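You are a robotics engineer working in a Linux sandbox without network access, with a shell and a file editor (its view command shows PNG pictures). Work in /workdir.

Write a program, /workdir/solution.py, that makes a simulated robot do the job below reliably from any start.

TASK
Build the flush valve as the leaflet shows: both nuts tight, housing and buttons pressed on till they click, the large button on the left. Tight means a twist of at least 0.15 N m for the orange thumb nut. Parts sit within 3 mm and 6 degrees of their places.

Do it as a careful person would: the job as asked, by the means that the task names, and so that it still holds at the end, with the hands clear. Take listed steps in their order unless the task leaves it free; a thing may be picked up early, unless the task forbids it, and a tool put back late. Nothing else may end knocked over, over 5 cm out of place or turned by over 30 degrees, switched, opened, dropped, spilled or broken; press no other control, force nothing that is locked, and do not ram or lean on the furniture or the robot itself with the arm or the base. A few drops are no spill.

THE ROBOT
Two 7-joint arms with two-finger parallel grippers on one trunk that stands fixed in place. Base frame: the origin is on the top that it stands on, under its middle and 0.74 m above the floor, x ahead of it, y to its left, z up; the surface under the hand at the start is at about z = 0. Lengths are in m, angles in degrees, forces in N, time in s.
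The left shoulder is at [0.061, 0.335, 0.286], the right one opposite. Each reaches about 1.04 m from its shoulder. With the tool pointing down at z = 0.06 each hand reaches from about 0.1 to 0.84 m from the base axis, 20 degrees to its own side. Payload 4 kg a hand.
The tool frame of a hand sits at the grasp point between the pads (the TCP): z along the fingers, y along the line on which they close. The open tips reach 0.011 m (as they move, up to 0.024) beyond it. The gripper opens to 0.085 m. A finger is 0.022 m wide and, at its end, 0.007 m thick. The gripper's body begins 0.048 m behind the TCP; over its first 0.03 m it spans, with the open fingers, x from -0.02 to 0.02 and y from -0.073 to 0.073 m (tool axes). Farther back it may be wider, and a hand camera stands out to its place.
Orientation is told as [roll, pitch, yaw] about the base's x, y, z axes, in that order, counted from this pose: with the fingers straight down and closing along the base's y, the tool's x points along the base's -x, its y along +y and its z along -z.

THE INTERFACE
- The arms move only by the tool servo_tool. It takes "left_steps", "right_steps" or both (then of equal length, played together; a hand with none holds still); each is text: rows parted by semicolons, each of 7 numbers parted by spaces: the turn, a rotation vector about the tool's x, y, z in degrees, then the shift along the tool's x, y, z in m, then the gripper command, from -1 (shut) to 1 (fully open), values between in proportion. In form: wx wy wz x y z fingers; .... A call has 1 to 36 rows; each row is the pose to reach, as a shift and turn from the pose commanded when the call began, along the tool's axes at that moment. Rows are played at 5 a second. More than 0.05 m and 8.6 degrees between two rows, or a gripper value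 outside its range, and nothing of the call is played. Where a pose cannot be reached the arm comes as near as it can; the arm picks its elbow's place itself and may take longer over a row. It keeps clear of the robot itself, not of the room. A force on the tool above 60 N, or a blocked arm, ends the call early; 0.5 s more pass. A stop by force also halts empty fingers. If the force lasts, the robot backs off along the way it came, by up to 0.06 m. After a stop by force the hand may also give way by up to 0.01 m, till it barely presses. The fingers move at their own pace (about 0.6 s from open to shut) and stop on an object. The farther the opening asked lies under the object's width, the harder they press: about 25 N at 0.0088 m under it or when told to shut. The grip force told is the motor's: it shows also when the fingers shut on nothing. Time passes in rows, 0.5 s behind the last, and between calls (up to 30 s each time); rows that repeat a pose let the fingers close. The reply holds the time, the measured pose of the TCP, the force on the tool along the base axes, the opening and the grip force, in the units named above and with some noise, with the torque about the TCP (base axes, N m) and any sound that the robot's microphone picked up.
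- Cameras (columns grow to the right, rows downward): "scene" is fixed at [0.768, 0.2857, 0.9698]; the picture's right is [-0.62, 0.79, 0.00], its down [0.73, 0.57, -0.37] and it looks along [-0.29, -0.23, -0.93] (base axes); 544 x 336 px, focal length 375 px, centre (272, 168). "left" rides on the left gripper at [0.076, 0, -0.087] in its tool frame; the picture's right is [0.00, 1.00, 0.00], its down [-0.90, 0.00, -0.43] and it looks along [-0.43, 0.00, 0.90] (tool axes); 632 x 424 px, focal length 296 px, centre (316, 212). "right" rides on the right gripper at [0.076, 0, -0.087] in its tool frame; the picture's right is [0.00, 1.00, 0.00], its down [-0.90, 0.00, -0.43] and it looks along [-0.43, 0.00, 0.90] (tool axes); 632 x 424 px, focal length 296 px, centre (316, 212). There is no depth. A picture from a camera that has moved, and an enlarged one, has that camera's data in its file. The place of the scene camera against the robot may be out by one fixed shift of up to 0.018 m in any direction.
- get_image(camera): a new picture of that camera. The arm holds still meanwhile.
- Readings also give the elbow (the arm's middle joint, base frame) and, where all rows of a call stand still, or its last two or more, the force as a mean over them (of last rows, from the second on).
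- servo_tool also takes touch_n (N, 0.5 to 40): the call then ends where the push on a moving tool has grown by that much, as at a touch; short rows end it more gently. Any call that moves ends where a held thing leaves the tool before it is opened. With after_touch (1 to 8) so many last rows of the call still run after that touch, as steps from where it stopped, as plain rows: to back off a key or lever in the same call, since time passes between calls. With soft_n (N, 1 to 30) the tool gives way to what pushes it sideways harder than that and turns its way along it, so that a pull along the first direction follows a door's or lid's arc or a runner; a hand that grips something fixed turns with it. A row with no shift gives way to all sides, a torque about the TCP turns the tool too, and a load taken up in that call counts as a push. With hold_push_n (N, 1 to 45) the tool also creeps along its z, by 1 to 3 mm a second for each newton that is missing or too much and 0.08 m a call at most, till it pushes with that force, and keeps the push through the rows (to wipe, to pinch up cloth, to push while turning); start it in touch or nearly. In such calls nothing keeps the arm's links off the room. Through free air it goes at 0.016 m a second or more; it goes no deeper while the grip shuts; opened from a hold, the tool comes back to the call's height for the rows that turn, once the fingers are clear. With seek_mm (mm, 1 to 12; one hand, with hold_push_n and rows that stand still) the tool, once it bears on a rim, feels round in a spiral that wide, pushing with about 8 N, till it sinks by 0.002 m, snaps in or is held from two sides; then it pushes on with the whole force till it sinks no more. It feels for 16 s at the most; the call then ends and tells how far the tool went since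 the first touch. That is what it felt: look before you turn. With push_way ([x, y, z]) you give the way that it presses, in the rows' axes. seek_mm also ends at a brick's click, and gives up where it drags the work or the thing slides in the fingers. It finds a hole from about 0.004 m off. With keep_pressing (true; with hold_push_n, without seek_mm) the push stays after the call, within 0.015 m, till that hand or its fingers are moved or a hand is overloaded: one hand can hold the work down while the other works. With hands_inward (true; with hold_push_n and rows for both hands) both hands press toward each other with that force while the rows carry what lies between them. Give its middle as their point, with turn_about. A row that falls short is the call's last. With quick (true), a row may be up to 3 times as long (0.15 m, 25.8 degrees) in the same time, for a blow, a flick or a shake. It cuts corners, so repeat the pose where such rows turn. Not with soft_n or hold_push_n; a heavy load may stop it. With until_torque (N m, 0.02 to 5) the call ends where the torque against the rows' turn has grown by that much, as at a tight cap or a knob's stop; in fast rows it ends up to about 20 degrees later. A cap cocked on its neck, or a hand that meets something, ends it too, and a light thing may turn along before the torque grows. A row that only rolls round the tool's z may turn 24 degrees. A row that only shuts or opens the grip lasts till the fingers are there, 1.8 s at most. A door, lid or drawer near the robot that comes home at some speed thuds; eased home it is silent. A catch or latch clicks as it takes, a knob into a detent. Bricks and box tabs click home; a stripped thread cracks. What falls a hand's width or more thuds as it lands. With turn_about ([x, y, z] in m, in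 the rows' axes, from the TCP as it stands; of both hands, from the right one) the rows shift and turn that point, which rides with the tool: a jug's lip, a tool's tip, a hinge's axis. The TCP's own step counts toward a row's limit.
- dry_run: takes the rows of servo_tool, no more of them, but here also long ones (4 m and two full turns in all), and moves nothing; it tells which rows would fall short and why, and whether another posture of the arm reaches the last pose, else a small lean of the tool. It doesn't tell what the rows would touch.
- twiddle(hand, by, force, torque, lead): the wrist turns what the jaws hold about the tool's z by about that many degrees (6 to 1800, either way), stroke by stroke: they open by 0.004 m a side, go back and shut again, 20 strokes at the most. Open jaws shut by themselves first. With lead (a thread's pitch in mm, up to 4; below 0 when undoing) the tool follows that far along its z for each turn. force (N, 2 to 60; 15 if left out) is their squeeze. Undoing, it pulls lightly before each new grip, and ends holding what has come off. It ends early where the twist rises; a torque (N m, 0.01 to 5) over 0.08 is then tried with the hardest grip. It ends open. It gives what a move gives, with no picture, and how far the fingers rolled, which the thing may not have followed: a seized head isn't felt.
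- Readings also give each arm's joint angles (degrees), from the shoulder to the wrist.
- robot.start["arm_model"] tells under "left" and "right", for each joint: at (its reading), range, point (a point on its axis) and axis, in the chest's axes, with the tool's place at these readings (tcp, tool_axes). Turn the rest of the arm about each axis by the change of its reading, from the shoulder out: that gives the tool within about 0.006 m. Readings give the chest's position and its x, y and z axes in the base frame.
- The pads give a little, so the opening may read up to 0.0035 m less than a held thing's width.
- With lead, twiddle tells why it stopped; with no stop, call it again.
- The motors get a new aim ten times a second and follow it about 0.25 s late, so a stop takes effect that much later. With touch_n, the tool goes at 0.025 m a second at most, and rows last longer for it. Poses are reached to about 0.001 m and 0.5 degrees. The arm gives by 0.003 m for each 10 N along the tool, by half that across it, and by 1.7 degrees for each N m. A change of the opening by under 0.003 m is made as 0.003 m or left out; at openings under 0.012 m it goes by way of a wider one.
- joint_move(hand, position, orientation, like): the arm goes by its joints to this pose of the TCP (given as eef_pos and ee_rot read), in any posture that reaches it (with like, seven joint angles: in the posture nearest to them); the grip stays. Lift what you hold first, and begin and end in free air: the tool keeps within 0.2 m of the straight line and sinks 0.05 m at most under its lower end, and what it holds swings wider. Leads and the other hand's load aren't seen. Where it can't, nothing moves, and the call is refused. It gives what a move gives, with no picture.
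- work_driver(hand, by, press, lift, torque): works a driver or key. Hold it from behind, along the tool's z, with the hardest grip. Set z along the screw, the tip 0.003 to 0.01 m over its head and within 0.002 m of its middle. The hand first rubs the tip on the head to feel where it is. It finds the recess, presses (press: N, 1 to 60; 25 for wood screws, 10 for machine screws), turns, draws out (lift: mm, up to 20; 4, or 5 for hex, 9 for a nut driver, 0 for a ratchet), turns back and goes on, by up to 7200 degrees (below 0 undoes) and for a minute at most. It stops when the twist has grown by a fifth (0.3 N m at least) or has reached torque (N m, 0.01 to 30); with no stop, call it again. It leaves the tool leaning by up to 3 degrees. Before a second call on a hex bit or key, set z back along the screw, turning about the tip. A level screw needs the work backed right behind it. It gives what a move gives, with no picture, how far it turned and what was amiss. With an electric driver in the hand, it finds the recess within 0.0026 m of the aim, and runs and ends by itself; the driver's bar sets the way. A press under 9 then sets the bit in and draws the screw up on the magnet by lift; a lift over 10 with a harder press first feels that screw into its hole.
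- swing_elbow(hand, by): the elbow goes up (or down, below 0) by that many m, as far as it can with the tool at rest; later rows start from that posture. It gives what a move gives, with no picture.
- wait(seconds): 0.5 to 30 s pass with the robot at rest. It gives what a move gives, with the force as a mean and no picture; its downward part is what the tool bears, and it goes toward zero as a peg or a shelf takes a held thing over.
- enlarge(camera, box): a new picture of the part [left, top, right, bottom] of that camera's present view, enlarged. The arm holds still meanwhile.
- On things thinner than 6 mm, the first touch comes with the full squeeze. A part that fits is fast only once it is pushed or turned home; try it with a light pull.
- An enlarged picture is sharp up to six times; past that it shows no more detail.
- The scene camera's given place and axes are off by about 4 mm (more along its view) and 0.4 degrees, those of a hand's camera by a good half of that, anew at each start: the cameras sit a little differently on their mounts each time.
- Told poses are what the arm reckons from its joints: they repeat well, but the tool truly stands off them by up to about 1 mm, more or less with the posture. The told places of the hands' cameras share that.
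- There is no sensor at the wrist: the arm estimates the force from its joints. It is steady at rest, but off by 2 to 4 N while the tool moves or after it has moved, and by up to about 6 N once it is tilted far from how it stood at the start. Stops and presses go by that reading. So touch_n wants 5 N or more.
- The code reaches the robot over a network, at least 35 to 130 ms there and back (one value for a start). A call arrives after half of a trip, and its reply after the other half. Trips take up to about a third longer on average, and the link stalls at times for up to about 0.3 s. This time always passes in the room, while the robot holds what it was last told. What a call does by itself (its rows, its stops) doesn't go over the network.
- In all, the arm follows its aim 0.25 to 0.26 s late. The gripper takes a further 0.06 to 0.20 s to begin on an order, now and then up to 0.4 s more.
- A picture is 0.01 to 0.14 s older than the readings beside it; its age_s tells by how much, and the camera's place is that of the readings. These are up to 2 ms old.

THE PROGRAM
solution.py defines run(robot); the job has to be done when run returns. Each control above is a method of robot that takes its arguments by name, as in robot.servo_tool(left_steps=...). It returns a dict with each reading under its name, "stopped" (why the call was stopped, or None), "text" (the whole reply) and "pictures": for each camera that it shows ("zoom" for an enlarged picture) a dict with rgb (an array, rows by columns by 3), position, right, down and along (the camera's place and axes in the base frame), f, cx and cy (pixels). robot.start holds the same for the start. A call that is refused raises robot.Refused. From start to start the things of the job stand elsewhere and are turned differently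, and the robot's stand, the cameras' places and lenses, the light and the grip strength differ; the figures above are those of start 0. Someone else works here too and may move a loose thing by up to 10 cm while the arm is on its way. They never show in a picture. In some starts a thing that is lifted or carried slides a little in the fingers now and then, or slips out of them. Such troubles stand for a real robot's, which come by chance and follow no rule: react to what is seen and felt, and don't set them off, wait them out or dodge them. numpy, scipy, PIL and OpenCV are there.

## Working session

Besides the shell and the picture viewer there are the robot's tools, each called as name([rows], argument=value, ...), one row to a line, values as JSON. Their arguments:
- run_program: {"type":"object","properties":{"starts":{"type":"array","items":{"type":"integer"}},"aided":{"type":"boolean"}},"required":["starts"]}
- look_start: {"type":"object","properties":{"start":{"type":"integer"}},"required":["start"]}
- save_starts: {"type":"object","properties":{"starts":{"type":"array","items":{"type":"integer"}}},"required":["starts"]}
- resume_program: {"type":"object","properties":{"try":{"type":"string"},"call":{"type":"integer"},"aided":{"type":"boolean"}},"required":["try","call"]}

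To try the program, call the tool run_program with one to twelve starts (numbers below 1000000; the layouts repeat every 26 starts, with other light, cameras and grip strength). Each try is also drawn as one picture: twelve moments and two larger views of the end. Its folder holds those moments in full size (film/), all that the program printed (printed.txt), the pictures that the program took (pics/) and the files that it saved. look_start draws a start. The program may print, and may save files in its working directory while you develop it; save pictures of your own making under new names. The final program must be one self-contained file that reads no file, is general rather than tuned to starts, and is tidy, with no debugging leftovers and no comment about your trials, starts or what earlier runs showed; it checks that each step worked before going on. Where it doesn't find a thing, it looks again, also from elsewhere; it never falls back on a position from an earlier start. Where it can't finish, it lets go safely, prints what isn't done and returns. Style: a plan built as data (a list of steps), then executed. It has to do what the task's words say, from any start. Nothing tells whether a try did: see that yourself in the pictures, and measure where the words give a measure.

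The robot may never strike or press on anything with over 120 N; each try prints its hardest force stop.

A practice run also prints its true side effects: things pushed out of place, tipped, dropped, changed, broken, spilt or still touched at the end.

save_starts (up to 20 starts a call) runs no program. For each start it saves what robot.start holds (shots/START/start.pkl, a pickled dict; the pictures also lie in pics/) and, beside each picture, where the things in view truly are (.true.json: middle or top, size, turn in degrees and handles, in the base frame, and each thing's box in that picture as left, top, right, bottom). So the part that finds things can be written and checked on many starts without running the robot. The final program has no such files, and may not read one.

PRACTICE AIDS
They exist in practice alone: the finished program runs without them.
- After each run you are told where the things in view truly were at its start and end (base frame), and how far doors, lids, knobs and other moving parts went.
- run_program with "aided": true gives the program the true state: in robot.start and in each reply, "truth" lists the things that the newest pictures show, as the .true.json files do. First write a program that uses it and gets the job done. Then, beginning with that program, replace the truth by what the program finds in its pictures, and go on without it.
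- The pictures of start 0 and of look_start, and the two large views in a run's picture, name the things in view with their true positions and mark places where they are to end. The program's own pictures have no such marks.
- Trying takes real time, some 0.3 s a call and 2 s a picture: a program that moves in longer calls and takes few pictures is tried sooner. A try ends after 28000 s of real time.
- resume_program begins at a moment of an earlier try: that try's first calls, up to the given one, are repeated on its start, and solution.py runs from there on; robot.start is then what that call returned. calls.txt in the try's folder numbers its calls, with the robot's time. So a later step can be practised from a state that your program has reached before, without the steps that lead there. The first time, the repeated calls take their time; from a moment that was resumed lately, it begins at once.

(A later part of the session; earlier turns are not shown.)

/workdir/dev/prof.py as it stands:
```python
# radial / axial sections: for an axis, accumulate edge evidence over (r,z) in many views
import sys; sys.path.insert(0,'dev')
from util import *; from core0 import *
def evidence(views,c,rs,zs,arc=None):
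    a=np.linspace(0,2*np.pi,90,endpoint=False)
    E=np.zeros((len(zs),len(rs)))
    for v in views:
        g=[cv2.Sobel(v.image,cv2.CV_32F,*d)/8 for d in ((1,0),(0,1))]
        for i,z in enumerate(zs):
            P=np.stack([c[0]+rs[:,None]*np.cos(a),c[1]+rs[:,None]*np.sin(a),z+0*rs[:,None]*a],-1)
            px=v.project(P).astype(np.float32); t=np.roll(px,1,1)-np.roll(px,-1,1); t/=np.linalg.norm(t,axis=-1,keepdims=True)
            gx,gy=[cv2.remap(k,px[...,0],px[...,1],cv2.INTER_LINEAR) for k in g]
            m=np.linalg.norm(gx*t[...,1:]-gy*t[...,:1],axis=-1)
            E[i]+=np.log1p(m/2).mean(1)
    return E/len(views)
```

```bash
cd /workdir; ls; ls dev runs shots | head -150; cat dev/core0.py; cat dev/hand0.py
```

```text
dev
mont.py
pics
runs
shots
solution.py
start0
tab.py
dev:
base.py
core0.py
geo.py
geo2.py
geo3.py
hand0.py
hm.py
m.py
mounts.pkl
prof.py
t1.py
t2.py
t3.py
util.py

runs:
002_start1
004_start3
005_start3
006_start3
007_start1
008_start1
009_start1
010_start1
011_start1
012_start1
013_start1
014_start1
015_start1
016_start1
017_start1
018_start28
018_start29
018_start30
018_start32
018_start35
018_start37

shots:
0
1
10
11
12
13
14
15
16
17
18
19
2
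20
21
22
23
24
25
3
4
5
6
7
8
9
import numpy as np, cv2
from scipy.spatial.transform import Rotation
MM = 0.001
class Pose:
    def __init__(self, p=(0,0,0), R=np.eye(3)):
        self.p, self.R = np.array(p, float), np.array(R, float)
    def __matmul__(self, other):
        return Pose(self.p + self.R @ other.p, self.R @ other.R)
    def inverse(self):
        return Pose(-self.R.T @ self.p, self.R.T)
    def apply(self, points):
        return np.asarray(points) @ self.R.T + self.p
def turn(v): return Rotation.from_rotvec(v).as_matrix()
def upright(p, yaw=0): return Pose(p, turn([0,0,np.radians(yaw)]))
class View:
    def __init__(self, picture, mount=Pose()):
        self.rgb = picture['rgb']
        self.image = cv2.GaussianBlur(np.sqrt(self.rgb.astype(np.float32) + 4) * 16, (0, 0), 0.7)
        axes = np.array([picture[k] for k in ('right', 'down', 'along')], float).T
        self.told = Pose(picture['position'], Rotation.from_matrix(axes).as_matrix())
        self.pose = self.told @ mount
        self.f = float(picture['f']); self.centre = np.array([picture['cx'], picture['cy']]) - 0.5
    def project(self, points):
        q = (points - self.pose.p) @ self.pose.R
        return self.f * q[..., :2] / np.maximum(q[..., 2:], 1e-3) + self.centre
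    def slopes(self, points):
        q = (points - self.pose.p) @ self.pose.R
        rows = self.pose.R.T[None, :2] - (q[:, :2] / q[:, 2:])[..., None] * self.pose.R[:, 2]
        return rows * (self.f / q[:, 2])[:, None, None]
    def sample(self, px):
        px = px.astype(np.float32)
        return cv2.remap(self.image, px[..., 0], px[..., 1], cv2.INTER_LINEAR, borderMode=cv2.BORDER_REPLICATE)
R0=np.diag([-1.,1,-1])
def tool(p,yaw,pitch=0): return Pose(p,turn([0,0,np.radians(yaw)])@turn([0,np.radians(pitch),0])@R0)
def reach(w): return 0.011+np.sqrt(0.05715**2-(0.0371-(0.085-w)/2)**2)-0.0435
class Hand:
    def __init__(s,robot,n):
        s.r,s.n=robot,n; s.g=1; s.read(robot.start); s.aim=s.pose; s.g=min(1,s.w/0.0425-1)
        j7=robot.start[n+'_joint angles'][6]
        s.yaw=0 if (j7>0)==(n=='left') else 360
        y=robot.start[n+'_ee_rot'][2]
        if abs(y)>20: s.yaw=y%360
    def read(s,r):
        n=s.n; s.last=r
        s.pose=Pose(r[n+'_eef_pos'],Rotation.from_euler('xyz',r[n+'_ee_rot'],degrees=True).as_matrix()@R0)
        s.F=np.array(r[n+'_wrist_force']); s.w=r[n+'_grip_width']
        return r
    def log(s,t):
        r=s.last;n=s.n
        print(f"{r['time']:.1f} {t}",r[n+'_eef_pos'],r[n+'_ee_rot'],'F',r[n+'_wrist_force'],'T',r[n+'_wrist_torque'],s.w,r[n+'_grasp_force'],(r['stopped'] or '')[:18],{k:v for k,v in r.items() if k not in('text','stopped','truth','pictures','time') and not k.startswith(('left','right','chest','stopped'))})
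    def rows(s,poses,**kw):
        inv=s.aim.inverse(); rows=[]
        for q in poses:
            d=inv@q; rows.append(' '.join(f'{v:.5f}' for v in [*Rotation.from_matrix(d.R).as_rotvec(degrees=True),*d.p,s.g]))
        r=s.read(s.r.servo_tool(**{s.n+'_steps':';'.join(rows)},**kw)); q=poses[-1]
        if r['stopped'] and 'as was asked' in r['stopped']: s.aim=Pose([*q.p[:2],s.pose.p[2]],q.R)
        elif r['stopped'] or np.linalg.norm(q.p-s.pose.p)>0.004: s.aim=s.pose; print('STOP',r['text'][:300]); assert not r['stopped']
        else: s.aim=Pose(q.p+0.25*(s.pose.p-q.p),turn(0.25*Rotation.from_matrix(s.pose.R@q.R.T).as_rotvec())@q.R)
        return r
    def go(s,p,yaw=None,step=0.04,**kw):
        yaw=s.yaw if yaw is None else yaw; p=np.array(p,float)
        if abs(yaw-s.yaw)>170: s.go((p+s.pose.p)/2,(yaw+s.yaw)/2)
        n=int(min(36,max(1,np.ceil(np.linalg.norm(p-s.aim.p)/step),np.ceil(abs(yaw-s.yaw)/7.5))))
        r=s.rows([tool(s.aim.p+(p-s.aim.p)*k/n,s.yaw+(yaw-s.yaw)*k/n) for k in range(1,n+1)],**kw); s.yaw=yaw
        return r
    def settle(s,p,yaw=None):
        e=[]; s.xy=p[:2]
        for k in range(2):
            s.go(p,yaw); e.append(np.round((s.pose.p-p)*1e3,1).tolist())
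            if np.linalg.norm((s.pose.p-p)[:2])<0.0006: break
    def grip(s,w):
        s.g=float(np.clip(w/0.0425-1,-1,1)); s.read(s.r.servo_tool(**{s.n+'_steps':f'0 0 0 0 0 0 {s.g}'}))
    def down(s,z,touch=8,step=0.004):
        return s.go([*s.xy,z],step=step,touch_n=touch)
def truth(robot,H,*names):
    o=[]
    for t in robot.get_image(camera=H.n).get('truth',[]):
        if any(n in t['name'] for n in names): print('   TRUE',*[v for k,v in t.items() if k not in('box','size')]); o.append(t)
    return o
def pick(H,xy,ztip,w,yaw,safe=0.27,to=0):
    H.go([*H.pose.p[:2],safe]); H.g=min(1,(w+(0.022 if w>0.015 else 0.009))/0.0425-1)
    H.go([*xy,safe],yaw); z=ztip+reach(w)
    H.settle(np.array([*xy,z+0.03])); H.settle(np.array([*xy,z])); H.grip(to); H.log('gripped')
    H.go([*xy,z+0.03],step=0.01); H.log('lifted')
    H.r.enlarge(camera=H.n,box=[158,130,474,342])
    return z
```

```bash
cd /workdir; cat dev/t1.py; cat dev/geo2.py; cat dev/util.py; cat dev/m.py
```

```text
def put(robot,H,xy,yaw,zentry,zend,w,name,safe,touch=8,zok=None,op=0.008):
    H.go([*H.pose.p[:2],safe]); H.go([*xy,safe],yaw); H.settle(np.array([*xy,zentry+0.004])); truth(robot,H,name)
    for k in range(3):
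        H.down(zend,touch); H.log('down')
        if H.pose.p[2]<(zok or zend+0.002): break
        touch+=4
    else: raise SystemExit
    H.grip(w+op); H.log('open')
    H.go([*xy,H.pose.p[2]+0.02],step=0.01); H.go([*xy,max(0.25,H.pose.p[2]+0.02)]); truth(robot,H,name,'seat')
def run(robot):
    L=Hand(robot,'left');R=Hand(robot,'right'); y=-0.035; S=(0.46,y)
    L.go([0.45,0.40,0.33],180)
    def side(yaw): return tool([0,0,0],yaw).R[:2,1]*0.0195
    yaw=228; st=tool(S+(0,),yaw).inverse().apply([[0.46,y+.055,0],[0.46,y-.055,0]]); sg=np.sign(st[st[:,0].argmax(),1]); print(st,sg)
    z=pick(R,(0.545,y-.145)+sg*side(180),0.020,0.013,180); off=z-0.018
    put(robot,R,S+sg*side(yaw),yaw,0.056+off,0.0525+off,0.013,'seal',0.25,op=0.006)
    z=pick(R,(0.375,y-.145),0.125,0.029,180); off=z-0.010
    put(robot,R,S,135,0.056+off,0.030+off,0.029,'tube',0.36,zok=0.042+off)
    z=pick(R,(0.46,y-.145),0.026,0.054,135); off=z-0.010
    put(robot,R,S,135,0.19+off,0.148,0.054,'blue',0.27)
    z=pick(R,(0.505,y-.262),0.0165,0.044,180); off=z-0.018
    put(robot,R,S,270,0.19+off,0.148,0.044,'yellow',0.26)
    for sy,dy in ((-.225,0.055),(-.29,-0.055)):
        z=pick(R,(0.375,y+sy),0.048,0.018,90); off=z-0.010
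        put(robot,R,(0.46,y+dy),90,0.19+off,0.10+off,0.018,'sleeve',0.30,zok=0.108+off)
    R.go([0.45,-0.40,0.33],180)
    z=pick(L,(0.55,y+.14),0.024,0.044,180); off=z-0.010
    put(robot,L,S,90,0.19+off,0.146,0.044,'green',0.27)
    z=pick(L,(0.505,y+.275),0.0165,0.044,180); off=z-0.018
    put(robot,L,S,90,0.19+off,0.16+off,0.044,'black',0.26,zok=0.168+off)
import sys; sys.path.insert(0,'dev')
from prof import *
from scipy.optimize import minimize
import pickle
F=sorted(glob.glob('runs/009_start1/pics/*zoom.png')); PIC=[load(f) for f in F]
a=np.linspace(0,2*np.pi,120,endpoint=False)
def circ(c,r): return np.stack([c[0]+r*np.cos(a),c[1]+r*np.sin(a),c[2]+0*a],-1)
def match(v,P,T,reach):
    px=v.project(P); t=v.project(P+T*1e-4)-px; t/=np.linalg.norm(t,axis=1,keepdims=True); n=t[:,::-1]*[1,-1]
    s=np.arange(-reach,reach+.01,0.5)
    pr=sum(v.sample(px[:,None]+s[None,:,None]*n[:,None]+k*t[:,None]) for k in(-1,0,1))/3
    g=np.linalg.norm(pr[:,2:]-pr[:,:-2],axis=-1); s=s[1:-1]
    k=np.clip(g.argmax(1),1,len(s)-2); i=np.arange(len(k)); A,B,C=g[i,k-1],g[i,k],g[i,k+1]
    off=s[k]+0.25*np.clip((A-C)/np.minimum(A-2*B+C,-1e-6),-2,2)
    ok=(B>3)&(px>3).all(1)&(px<[628,420]).all(1)&(B>=A)&(B>=C)
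    return px+off[:,None]*n,n,ok
from scipy.optimize import least_squares
def calib(items):
    x=np.zeros(6+len(items))
    M=lambda x:Pose(x[:3]*MM,turn(np.radians(x[3:6])))
    V={i:View(PIC[i]) for it in items for i in it[0]}
    for reach in (3,2,1.5,1,0.7,0.5,0.5):
        obs=[]
        for j,(ids,c,r) in enumerate(items):
            for i in ids:
                v=V[i]; v.pose=v.told@M(x); P=circ(c,r+x[6+j]*MM)
                sc=v.f/np.linalg.norm(v.pose.p-c)*MM
                q,n,ok=match(v,P,np.stack([-np.sin(a),np.cos(a),0*a],-1),max(2,round(reach*sc)))
                obs.append((j,v,c,r,q,n,ok,sc))
        def res(x):
            o=[];m=M(x)
            for j,v,c,r,q,n,ok,sc in obs:
                v.pose=v.told@m
                o.append((((v.project(circ(c,r+x[6+j]*MM))-q)*n).sum(1)/sc)[ok])
            return np.concatenate(o+[x[6:]*0.3,x[:3]*.05,x[3:6]*.5])
        x=least_squares(res,x,loss='cauchy',f_scale=reach/3).x
    print(np.round(x,2),np.median(abs(res(x))),[round(it[2]*1000+d,2) for it,d in zip(items,x[6:])])
    return M(x)
y=-0.035
if __name__=='__main__':
  mr=calib([([9,10,11],(0.375,y-.145,0.159),0.012),([12,13,14],(0.545,y-.145,0.025),0.026),([12,13,14],(0.545,y-.145,0.025),0.0175),([12,13,14],(0.46,y-.145,0.040),0.0158),([18,19,20],(0.375,y-.29,0.07),0.009),([21,22,23],(0.505,y-.262,0.026),0.016),([21,22,23],(0.56,y-.262,0.026),0.005),([21,22,23],(0.45,y-.262,0.026),0.005),([0,1,2],(0.46,y+.055,0.188),0.0035),([0,1,2,6,7,8],(0.46,y-.055,0.188),0.0035)])
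  ml=calib([([36,37,38],(0.55,y+.14,0.034),0.022),([36,37,38],(0.55,y+.14,0.034),0.016),([33,34,35],(0.475,y+.197,0.026),0.0128),([27,28,29],(0.375,y+.228,0.032),0.011),([27,28,29],(0.375,y+.286,0.032),0.0075),([30,31,32],(0.56,y+.275,0.026),0.005),([30,31,32],(0.45,y+.275,0.026),0.005)])
  pickle.dump([(m.p,m.R) for m in (mr,ml)],open('dev/mounts.pkl','wb'))
  rows=[]
  for name,m,ids,c,r1,z0,z1 in [('seat',mr,[3,4,5],(0.46,y),40,20,70),('post',mr,[0,1,2,3,4,5],(0.46,y+.055),14,75,125),('stud',mr,[6,7,8],(0.46,y-.055),10,145,195),('tube',mr,[9,10,11],(.375,y-.145),20,120,170),('flange',mr,[15,16,17],(.375,y-.145),30,5,55),('sleeve',mr,[18,19,20],(.375,y-.29),15,30,80),('black',ml,[30,31,32],(.505,y+.275),25,5,55),('nut',ml,[33,34,35],(.475,y+.197),18,0,50),('big',ml,[27,28,29],(.375,y+.228),16,0,50)]:
    rs=np.arange(1,r1,0.1)*MM; zs=np.arange(z0,z1,0.25)*MM
    E=evidence([View(PIC[i],m) for i in ids],c,rs,zs)
    from scipy.ndimage import maximum_filter
    pk=np.argwhere((E==maximum_filter(E,(13,7)))); pk=sorted(pk,key=lambda k:-E[tuple(k)])[:7]
    print(name,[(round(rs[j]*1e3,1).item(),round(zs[i]*1e3,1).item(),round(E[i,j],2).item()) for i,j in pk])
import json,glob,cv2,numpy as np
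def load(path):
    d=json.load(open(path[:-4]+'.json'))
    d={k:(np.array(v) if isinstance(v,list) else v) for k,v in d.items()}
    d['rgb']=cv2.imread(path)[...,::-1].copy()
    return d
import sys,cv2,numpy as np,glob
# usage: m.py out cols scale files...
out,cols,sc=sys.argv[1],int(sys.argv[2]),float(sys.argv[3])
I=[]
for f in sys.argv[4:]:
    im=cv2.resize(cv2.imread(f),(int(632*sc),int(424*sc)),interpolation=cv2.INTER_AREA)
    cv2.putText(im,f.split('/')[-1][:-4],(3,12),0,0.45,(255,0,255),1); I.append(im)
while len(I)%cols: I.append(I[0]*0)
cv2.imwrite(out,np.vstack([np.hstack(I[i:i+cols]) for i in range(0,len(I),cols)]))
```

View /workdir/start0/pics/000_scene.png

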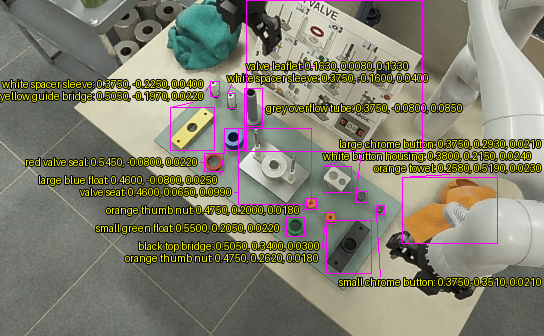

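```bash
cd /workdir; ls runs/009_start1/pics | grep png | head -100 | tr '\n' ' '; echo; ls runs/018_start32/pics | grep png | tr '\n' ' '; echo; ls runs/013_start1/pics | grep png | tr '\n' ' '; echo; ls runs/007_start1/pics | grep png | tr '\n' ' '; echo; cat dev/t3.py; cat shots/0/pics/000_scene.true.json | head -60; python3 dev/m.py /tmp/a.png 3 0.8 $(ls runs/018_start32/pics/*.png | head -12)
```

```text
000_left.png 000_right.png 000_scene.png 006_zoom.png 011_zoom.png 016_zoom.png 020_zoom.png 025_zoom.png 030_zoom.png 033_zoom.png 038_zoom.png 043_zoom.png 046_zoom.png 051_zoom.png 056_zoom.png 060_zoom.png 065_zoom.png 070_zoom.png 073_zoom.png 078_zoom.png 083_zoom.png 086_zoom.png 091_zoom.png 096_zoom.png 100_zoom.png 105_zoom.png 109_zoom.png 114_zoom.png 119_zoom.png 123_zoom.png 127_zoom.png 131_zoom.png 136_zoom.png 139_zoom.png 144_zoom.png 149_zoom.png 152_zoom.png 156_zoom.png 161_zoom.png 164_zoom.png 169_zoom.png 173_zoom.png 
000_left.png 000_right.png 000_scene.png 007_right.png 009_right.png 014_right.png 016_right.png 020_right.png 026_right.png 029_right.png 034_right.png 036_right.png 040_right.png 047_left.png 049_left.png 054_left.png 057_left.png 060_left.png 067_left.png 069_left.png 074_left.png 076_left.png 080_left.png 085_scene.png 
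000_left.png 000_right.png 000_scene.png 012_zoom.png 017_right.png 023_right.png 033_zoom.png 039_right.png 045_right.png 054_zoom.png 060_right.png 067_right.png 077_zoom.png 082_right.png 088_right.png 098_zoom.png 103_right.png 111_right.png 120_zoom.png 125_right.png 132_right.png 143_zoom.png 148_left.png 154_left.png 163_zoom.png 169_left.png 174_left.png 
000_left.png 000_right.png 000_scene.png 005_right.png 006_zoom.png 008_right.png 010_zoom.png 012_right.png 013_zoom.png 015_right.png 016_zoom.png 020_right.png 021_zoom.png 023_right.png 024_zoom.png 026_right.png 027_zoom.png 030_right.png 031_zoom.png 036_left.png 037_zoom.png 039_left.png 040_zoom.png 042_left.png 043_zoom.png 046_left.png 047_zoom.png 
SPEC={'blue':(0.054,0.014,135),'tube':(0.029,0.034,180),'yellow':(0.044,0.0085,180),'sleeve':(0.018,0.022,90),'green':(0.044,0.012,180),'black':(0.044,0.0245,180),'nut':(0.027,0.012,180),'housing':(0.046,0.012,90),'large chrome':(0.024,0.011,90),'small chrome':(0.017,0.011,90)}
def run(robot):
    L=Hand(robot,'left');R=Hand(robot,'right'); T={}
    def upd(r,tag,held=None):
        for t in r.get('truth',[]):
            if 'size' not in t: continue
            n=t['name']; c=np.array(t['centre'])
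            if held and held in n and tag!='start': continue
            old=T.setdefault(n,[])
            if not old or (tag=='start' and all(np.linalg.norm(c-o['centre'])>.002 for o in old)): old.append(t); continue
            o=min(old,key=lambda o:np.linalg.norm(c-o['centre']))
            if np.linalg.norm(c-o['centre'])>.0025: print('MOVED',tag,r.get('time'),n,o['centre'],o['yaw'],'->',t['centre'],t['yaw'],t['tilt']); o.update(t)
        return r.get('truth',[])
    upd(robot.start,'start')
    k=int(robot.start['left_eef_pos'][2]*1e4)%2
    seat=np.array(T['valve seat'][0]['centre'])
    for H,names in ((R,(('blue','sleeve'),('tube','yellow'))[k]),(L,(('black','large chrome'),('nut','housing'))[k])):
        O=L if H is R else R
        O.go([0.45,0.42 if O is L else -0.42,0.33],180)
        for name in names:
            w,dz,yaw=SPEC[name]
            get=lambda:[v for n,v in T.items() if name in n][0][0]
            t=get(); H.go([*t['centre'][:2],0.28],yaw); upd(robot.get_image(camera=H.n),'hover')
            t=get(); H.g=min(1,(w+.022)/.0425-1); z=t['foot_top_z'][1]-dz+reach(w); xy=t['centre'][:2]
            H.go([*xy,z+0.05]); upd(robot.get_image(camera=H.n),'near')
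            if get()['centre'][:2]!=xy: H.go([*xy,0.28]); continue
            H.go([*xy,z],step=0.02,touch_n=15); H.grip(0); w0=H.w; rel0=H.pose.inverse().apply(t['centre'])
            def chk(tag):
                for u in upd(robot.get_image(camera=H.n),tag,name):
                    if name in u['name'] and (np.linalg.norm(u['centre']-H.pose.p)<0.1 or len(T[u['name']])==1):
                        d=(H.pose.inverse().apply(u['centre'])-rel0)*1e3
                        if np.linalg.norm(d)>1.6 or u['tilt']>1 or abs(H.w-w0)>.0006: print('SLIP',name,tag,H.last['time'],np.round(d,1),u['tilt'],u['centre'],w0,H.w,H.last.get('heard'))
                        return
                print('GONE',name,tag,H.w,H.last.get('heard'))
            H.go([*xy,0.36 if name=='tube' else 0.28]); chk('lift')
            H.go([*seat[:2],H.aim.p[2]],135); chk('carry')
            H.go([*xy,H.aim.p[2]],yaw); H.go([*xy,z+0.03]); chk('back'); H.go([*xy,z],touch_n=12); H.grip(w+0.01); H.go([*xy,0.28])
    upd(robot.get_image(camera='scene'),'end')
{"time_s": 0.0, "things": [{"name": "red valve seal", "centre": [0.545, -0.08, 0.022], "size": [0.052, 0.052, 0.007], "yaw": 90.0, "tilt": 0, "foot_top_z": [0.018, 0.025], "box": [204, 153, 223, 171]}, {"name": "grey overflow tube", "centre": [0.375, -0.08, 0.085], "size": [0.052, 0.052, 0.149], "yaw": 90.0, "tilt": 0, "foot_top_z": [0.01, 0.159], "box": [244, 88, 262, 126]}, {"name": "large blue float", "centre": [0.46, -0.08, 0.025], "size": [0.054, 0.054, 0.03], "yaw": 90.0, "tilt": 0, "foot_top_z": [0.01, 0.04], "box": [224, 128, 244, 150]}, {"name": "small green float", "centre": [0.55, 0.205, 0.022], "size": [0.044, 0.044, 0.024], "yaw": 90.0, "tilt": 0, "foot_top_z": [0.01, 0.034], "box": [286, 217, 304, 236]}, {"name": "yellow guide bridge",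 "centre": [0.505, -0.197, 0.022], "size": [0.136, 0.044, 0.008], "yaw": 180.0, "tilt": 0, "foot_top_z": [0.018, 0.026], "box": [170, 107, 214, 150]}, {"name": "black top bridge", "centre": [0.505, 0.34, 0.03], "size": [0.136, 0.044, 0.024], "yaw": 180.0, "tilt": 0, "foot_top_z": [0.018, 0.042], "box": [326, 220, 371, 273]}, {"name": "white spacer sleeve", "centre": [0.375, -0.16, 0.04], "size": [0.018, 0.018, 0.06], "yaw": 90.0, "tilt": 0, "foot_top_z": [0.01, 0.07], "box": [227, 93, 235, 108]}, {"name": "white spacer sleeve", "centre": [0.375, -0.225, 0.04], "size": [0.018, 0.018, 0.06], "yaw": 90.0, "tilt": 0, "foot_top_z": [0.01, 0.07], "box": [210, 81, 219, 96]}, {"name": "orange thumb nut", "centre": [0.475, 0.2, 0.018], "size": [0.027, 0.027, 0.016], "yaw": 90.0, "tilt": 0, "foot_top_z": [0.01, 0.026], "box": [306, 198, 316, 209]}, {"name": "orange thumb nut", "centre": [0.475, 0.262, 0.018], "size": [0.027, 0.027, 0.016], "yaw": 90.0, "tilt": 0, "foot_top_z": [0.01, 0.026], "box": [325, 212, 335, 223]}, {"name": "white button housing", "centre": [0.38, 0.215, 0.024], "size": [0.06, 0.046, 0.028], "yaw": 90.0, "tilt": 0, "foot_top_z": [0.01, 0.038], "box": [323, 166, 351, 192]}, {"name": "large chrome button", "centre": [0.375, 0.293, 0.021], "size": [0.024, 0.024, 0.022], "yaw": 90.0, "tilt": 0, "foot_top_z": [0.01, 0.032], "box": [356, 191, 367, 202]}, {"name": "small chrome button", "centre": [0.375, 0.351, 0.021], "size": [0.017, 0.017, 0.022], "yaw": 90.0, "tilt": 0, "foot_top_z": [0.01, 0.032], "box": [376, 205, 384, 214]}, {"name": "valve leaflet", "centre": [0.163, 0.008, 0.133], "size": [0.42, 0.193, 0.265], "yaw": 92.0, "tilt": 0, "foot_top_z": [0.0, 0.265], "box": [246, 0, 422, 151]}, {"name": "valve seat", "centre": [0.46, 0.065, 0.099], "size": [0.17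, 0.11, 0.178], "yaw": 90.0, "tilt": 0, "foot_top_z": [0.01, 0.188], "box": [238, 128, 311, 204]}, {"name": "orange towel", "centre": [0.258, 0.519, 0.023], "corners": [[0.395, 0.508, 0.003], [0.149, 0.635, 0.011], [0.155, 0.495, 0.023], [0.358, 0.415, 0.003]], "top_z": 0.072, "own_corners": [[0.283, 0.564, 0.003], [0.149, 0.635, 0.011], [0.145, 0.569, 0.025], [0.395, 0.508, 0.003]], "lies_open": 0.26, "box": [402, 177, 497, 243]}]}
```

View /tmp/a.png

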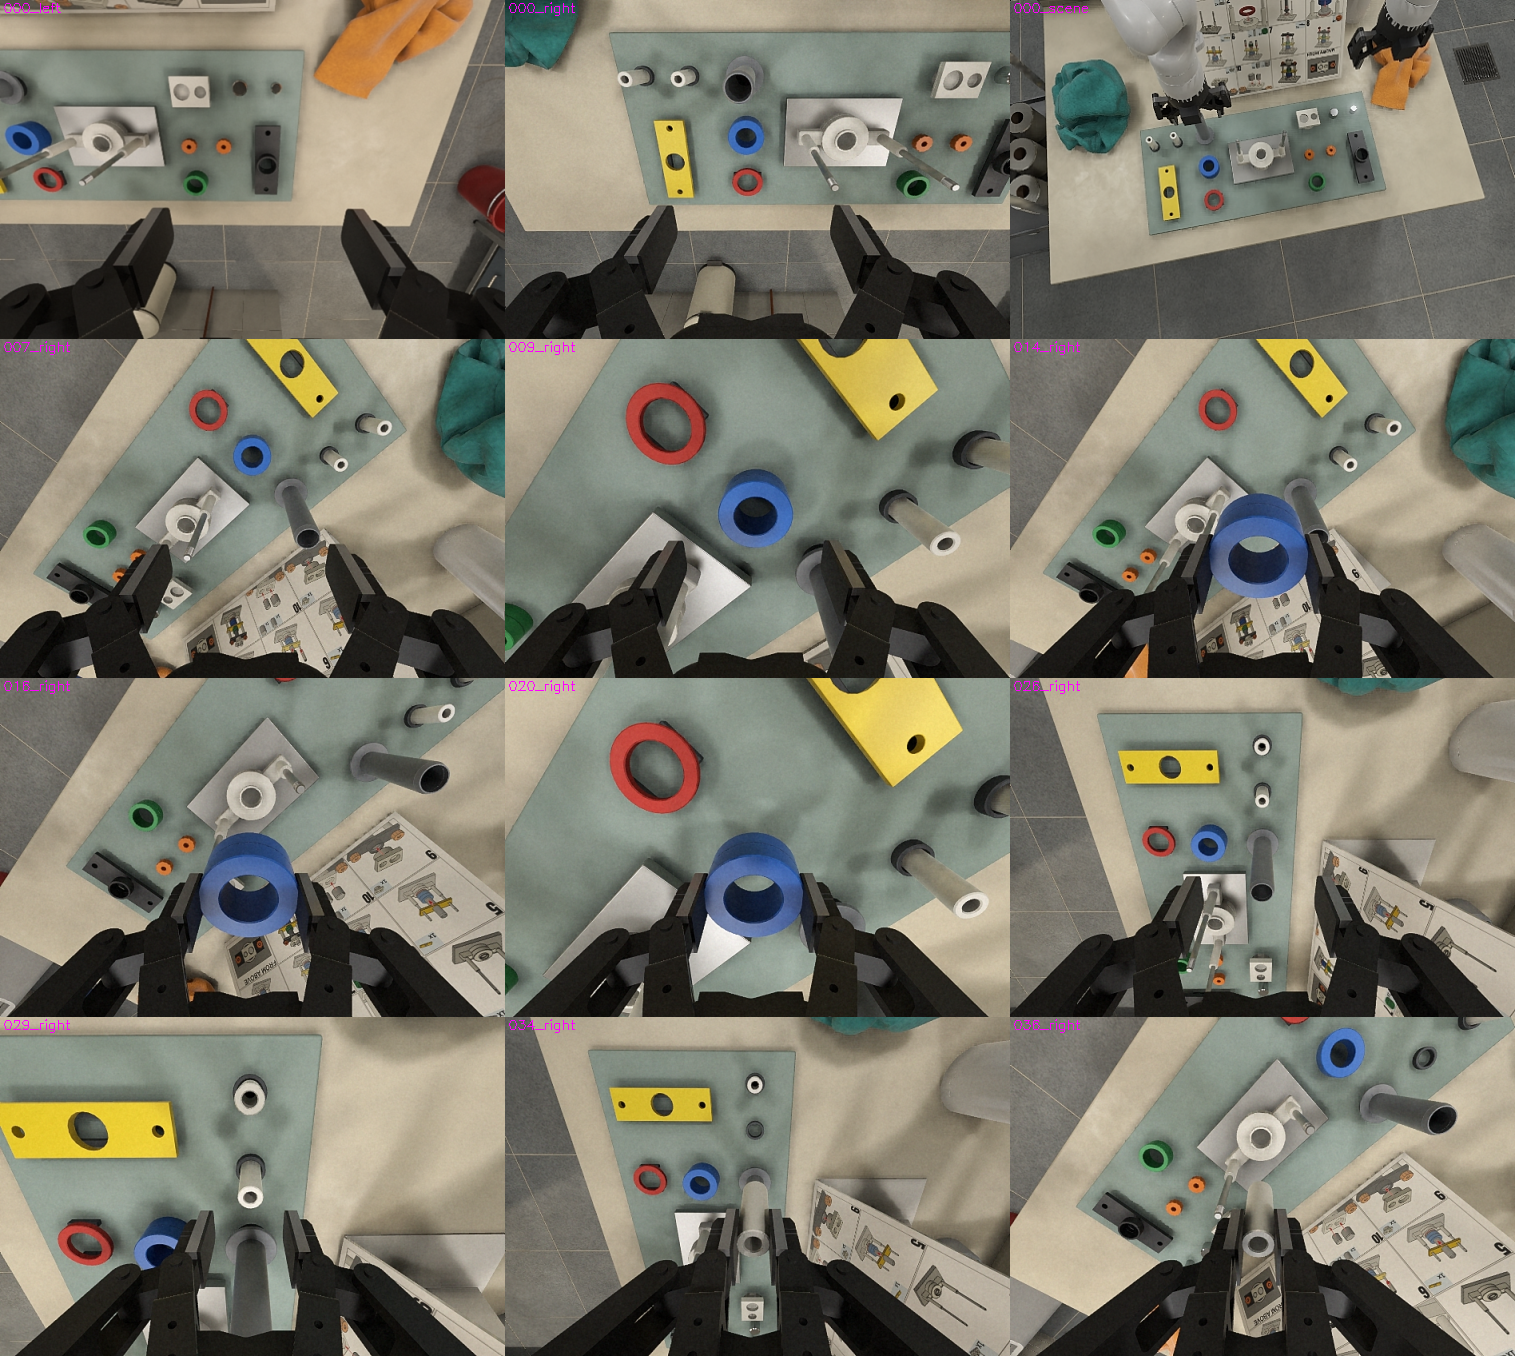

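```bash
cd /workdir; for s in 28 29 30 32 35 37; do echo == $s; grep -E "MOVED|SLIP|GONE|STOP" runs/018_start$s/printed.txt | cut -c1-260; done; cat runs/018_start32/calls.txt | cut -c1-150 | head -50
```

```text
== 28
== 29
SLIP nut carry 67.7 [ 0.8 -0.3 -1.6] 1 [0.46, -0.035, 0.261] 0.0272 0.0272 None
== 30
MOVED near None large blue float [0.46, -0.08, 0.025] 90.0 -> [0.461, -0.092, 0.025] 90.0 0
MOVED hover None large blue float [0.461, -0.092, 0.025] 90.0 -> [0.465, -0.136, 0.025] 88.0 0
SLIP large chrome carry 72.4 [-0.6  1.3 -1.2] 0 [0.459, 0.065, 0.257] 0.024 0.0235 None
== 32
MOVED hover None white spacer sleeve [0.375, -0.26, 0.04] 90.0 -> [0.367, -0.281, 0.026] -166.0 105
SLIP large chrome carry 88.5 [ 0.6 -1.2 -0.9] 0 [0.461, -0.035, 0.256] 0.024 0.024 None
== 35
STOP stopped in row 6 (right hand): the held thing left the tool; the commanded pose is now the measured one
    elif r['stopped'] or np.linalg.norm(q.p-s.pose.p)>0.004: s.aim=s.pose; print('STOP',r['stopped']); assert not r['stopped']
== 37
SLIP nut lift 63.0 [-0.1  0.5 -1. ] 2 [0.474, 0.1, 0.262] 0.0272 0.0272 None
SLIP nut carry 64.8 [-0.3 -0.3 -0.2] 2 [0.46, -0.035, 0.26] 0.0272 0.0272 None
SLIP nut back 68.5 [ 0.  -0.9 -0.3] 2 [0.475, 0.1, 0.048] 0.0272 0.0272 None
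1 3.0 s servo_tool
2 5.9 s servo_tool
3 9.5 s servo_tool
4 13.1 s servo_tool
5 13.1 s get_image
6 14.7 s servo_tool
7 14.7 s get_image
8 17.3 s servo_tool
9 18.9 s servo_tool
10 20.9 s servo_tool
11 20.9 s get_image
12 22.4 s servo_tool
13 22.5 s get_image
14 24.6 s servo_tool
15 27.1 s servo_tool
16 27.2 s get_image
17 29.0 s servo_tool
18 30.0 s servo_tool
19 32.5 s servo_tool
20 34.2 s servo_tool
21 34.3 s get_image
22 35.7 s servo_tool
23 35.8 s get_image
24 38.3 s servo_tool
25 39.5 s servo_tool
26 41.2 s servo_tool
27 41.3 s get_image
28 44.0 s servo_tool
29 44.1 s get_image
30 46.1 s servo_tool
31 48.5 s servo_tool
32 48.5 s get_image
33 50.4 s servo_tool
34 51.3 s servo_tool
35 52.9 s servo_tool
36 55.9 s servo_tool
37 57.4 s servo_tool
38 57.5 s get_image
39 59.0 s servo_tool
40 59.1 s get_image
41 61.7 s servo_tool
42 63.3 s servo_tool
43 65.4 s servo_tool
44 65.5 s get_image
45 67.5 s servo_tool
46 67.5 s get_image
47 69.5 s servo_tool
48 71.2 s servo_tool
49 71.3 s get_image
50 73.0 s servo_tool
```

```bash
cd /workdir; cat runs/018_start32/printed.txt | cut -c1-300 | head -30; python3 dev/m.py /tmp/a.png 2 1 runs/018_start32/pics/{034_right,040_right,047_left,085_scene}.png; ls runs/018_start32 runs/018_start32/film
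```

```text
MOVED hover None white spacer sleeve [0.375, -0.26, 0.04] 90.0 -> [0.367, -0.281, 0.026] -166.0 105
SLIP large chrome carry 88.5 [ 0.6 -1.2 -0.9] 0 [0.461, -0.035, 0.256] 0.024 0.024 None
runs/018_start32:
calls.txt
film
film.png
pics
printed.txt
solution.py

runs/018_start32/film:
00_0s.png
01_13s.png
02_19s.png
03_30s.png
04_41s.png
05_48s.png
06_62s.png
07_67s.png
08_79s.png
09_91s.png
10_97s.png
11_97s.png
```

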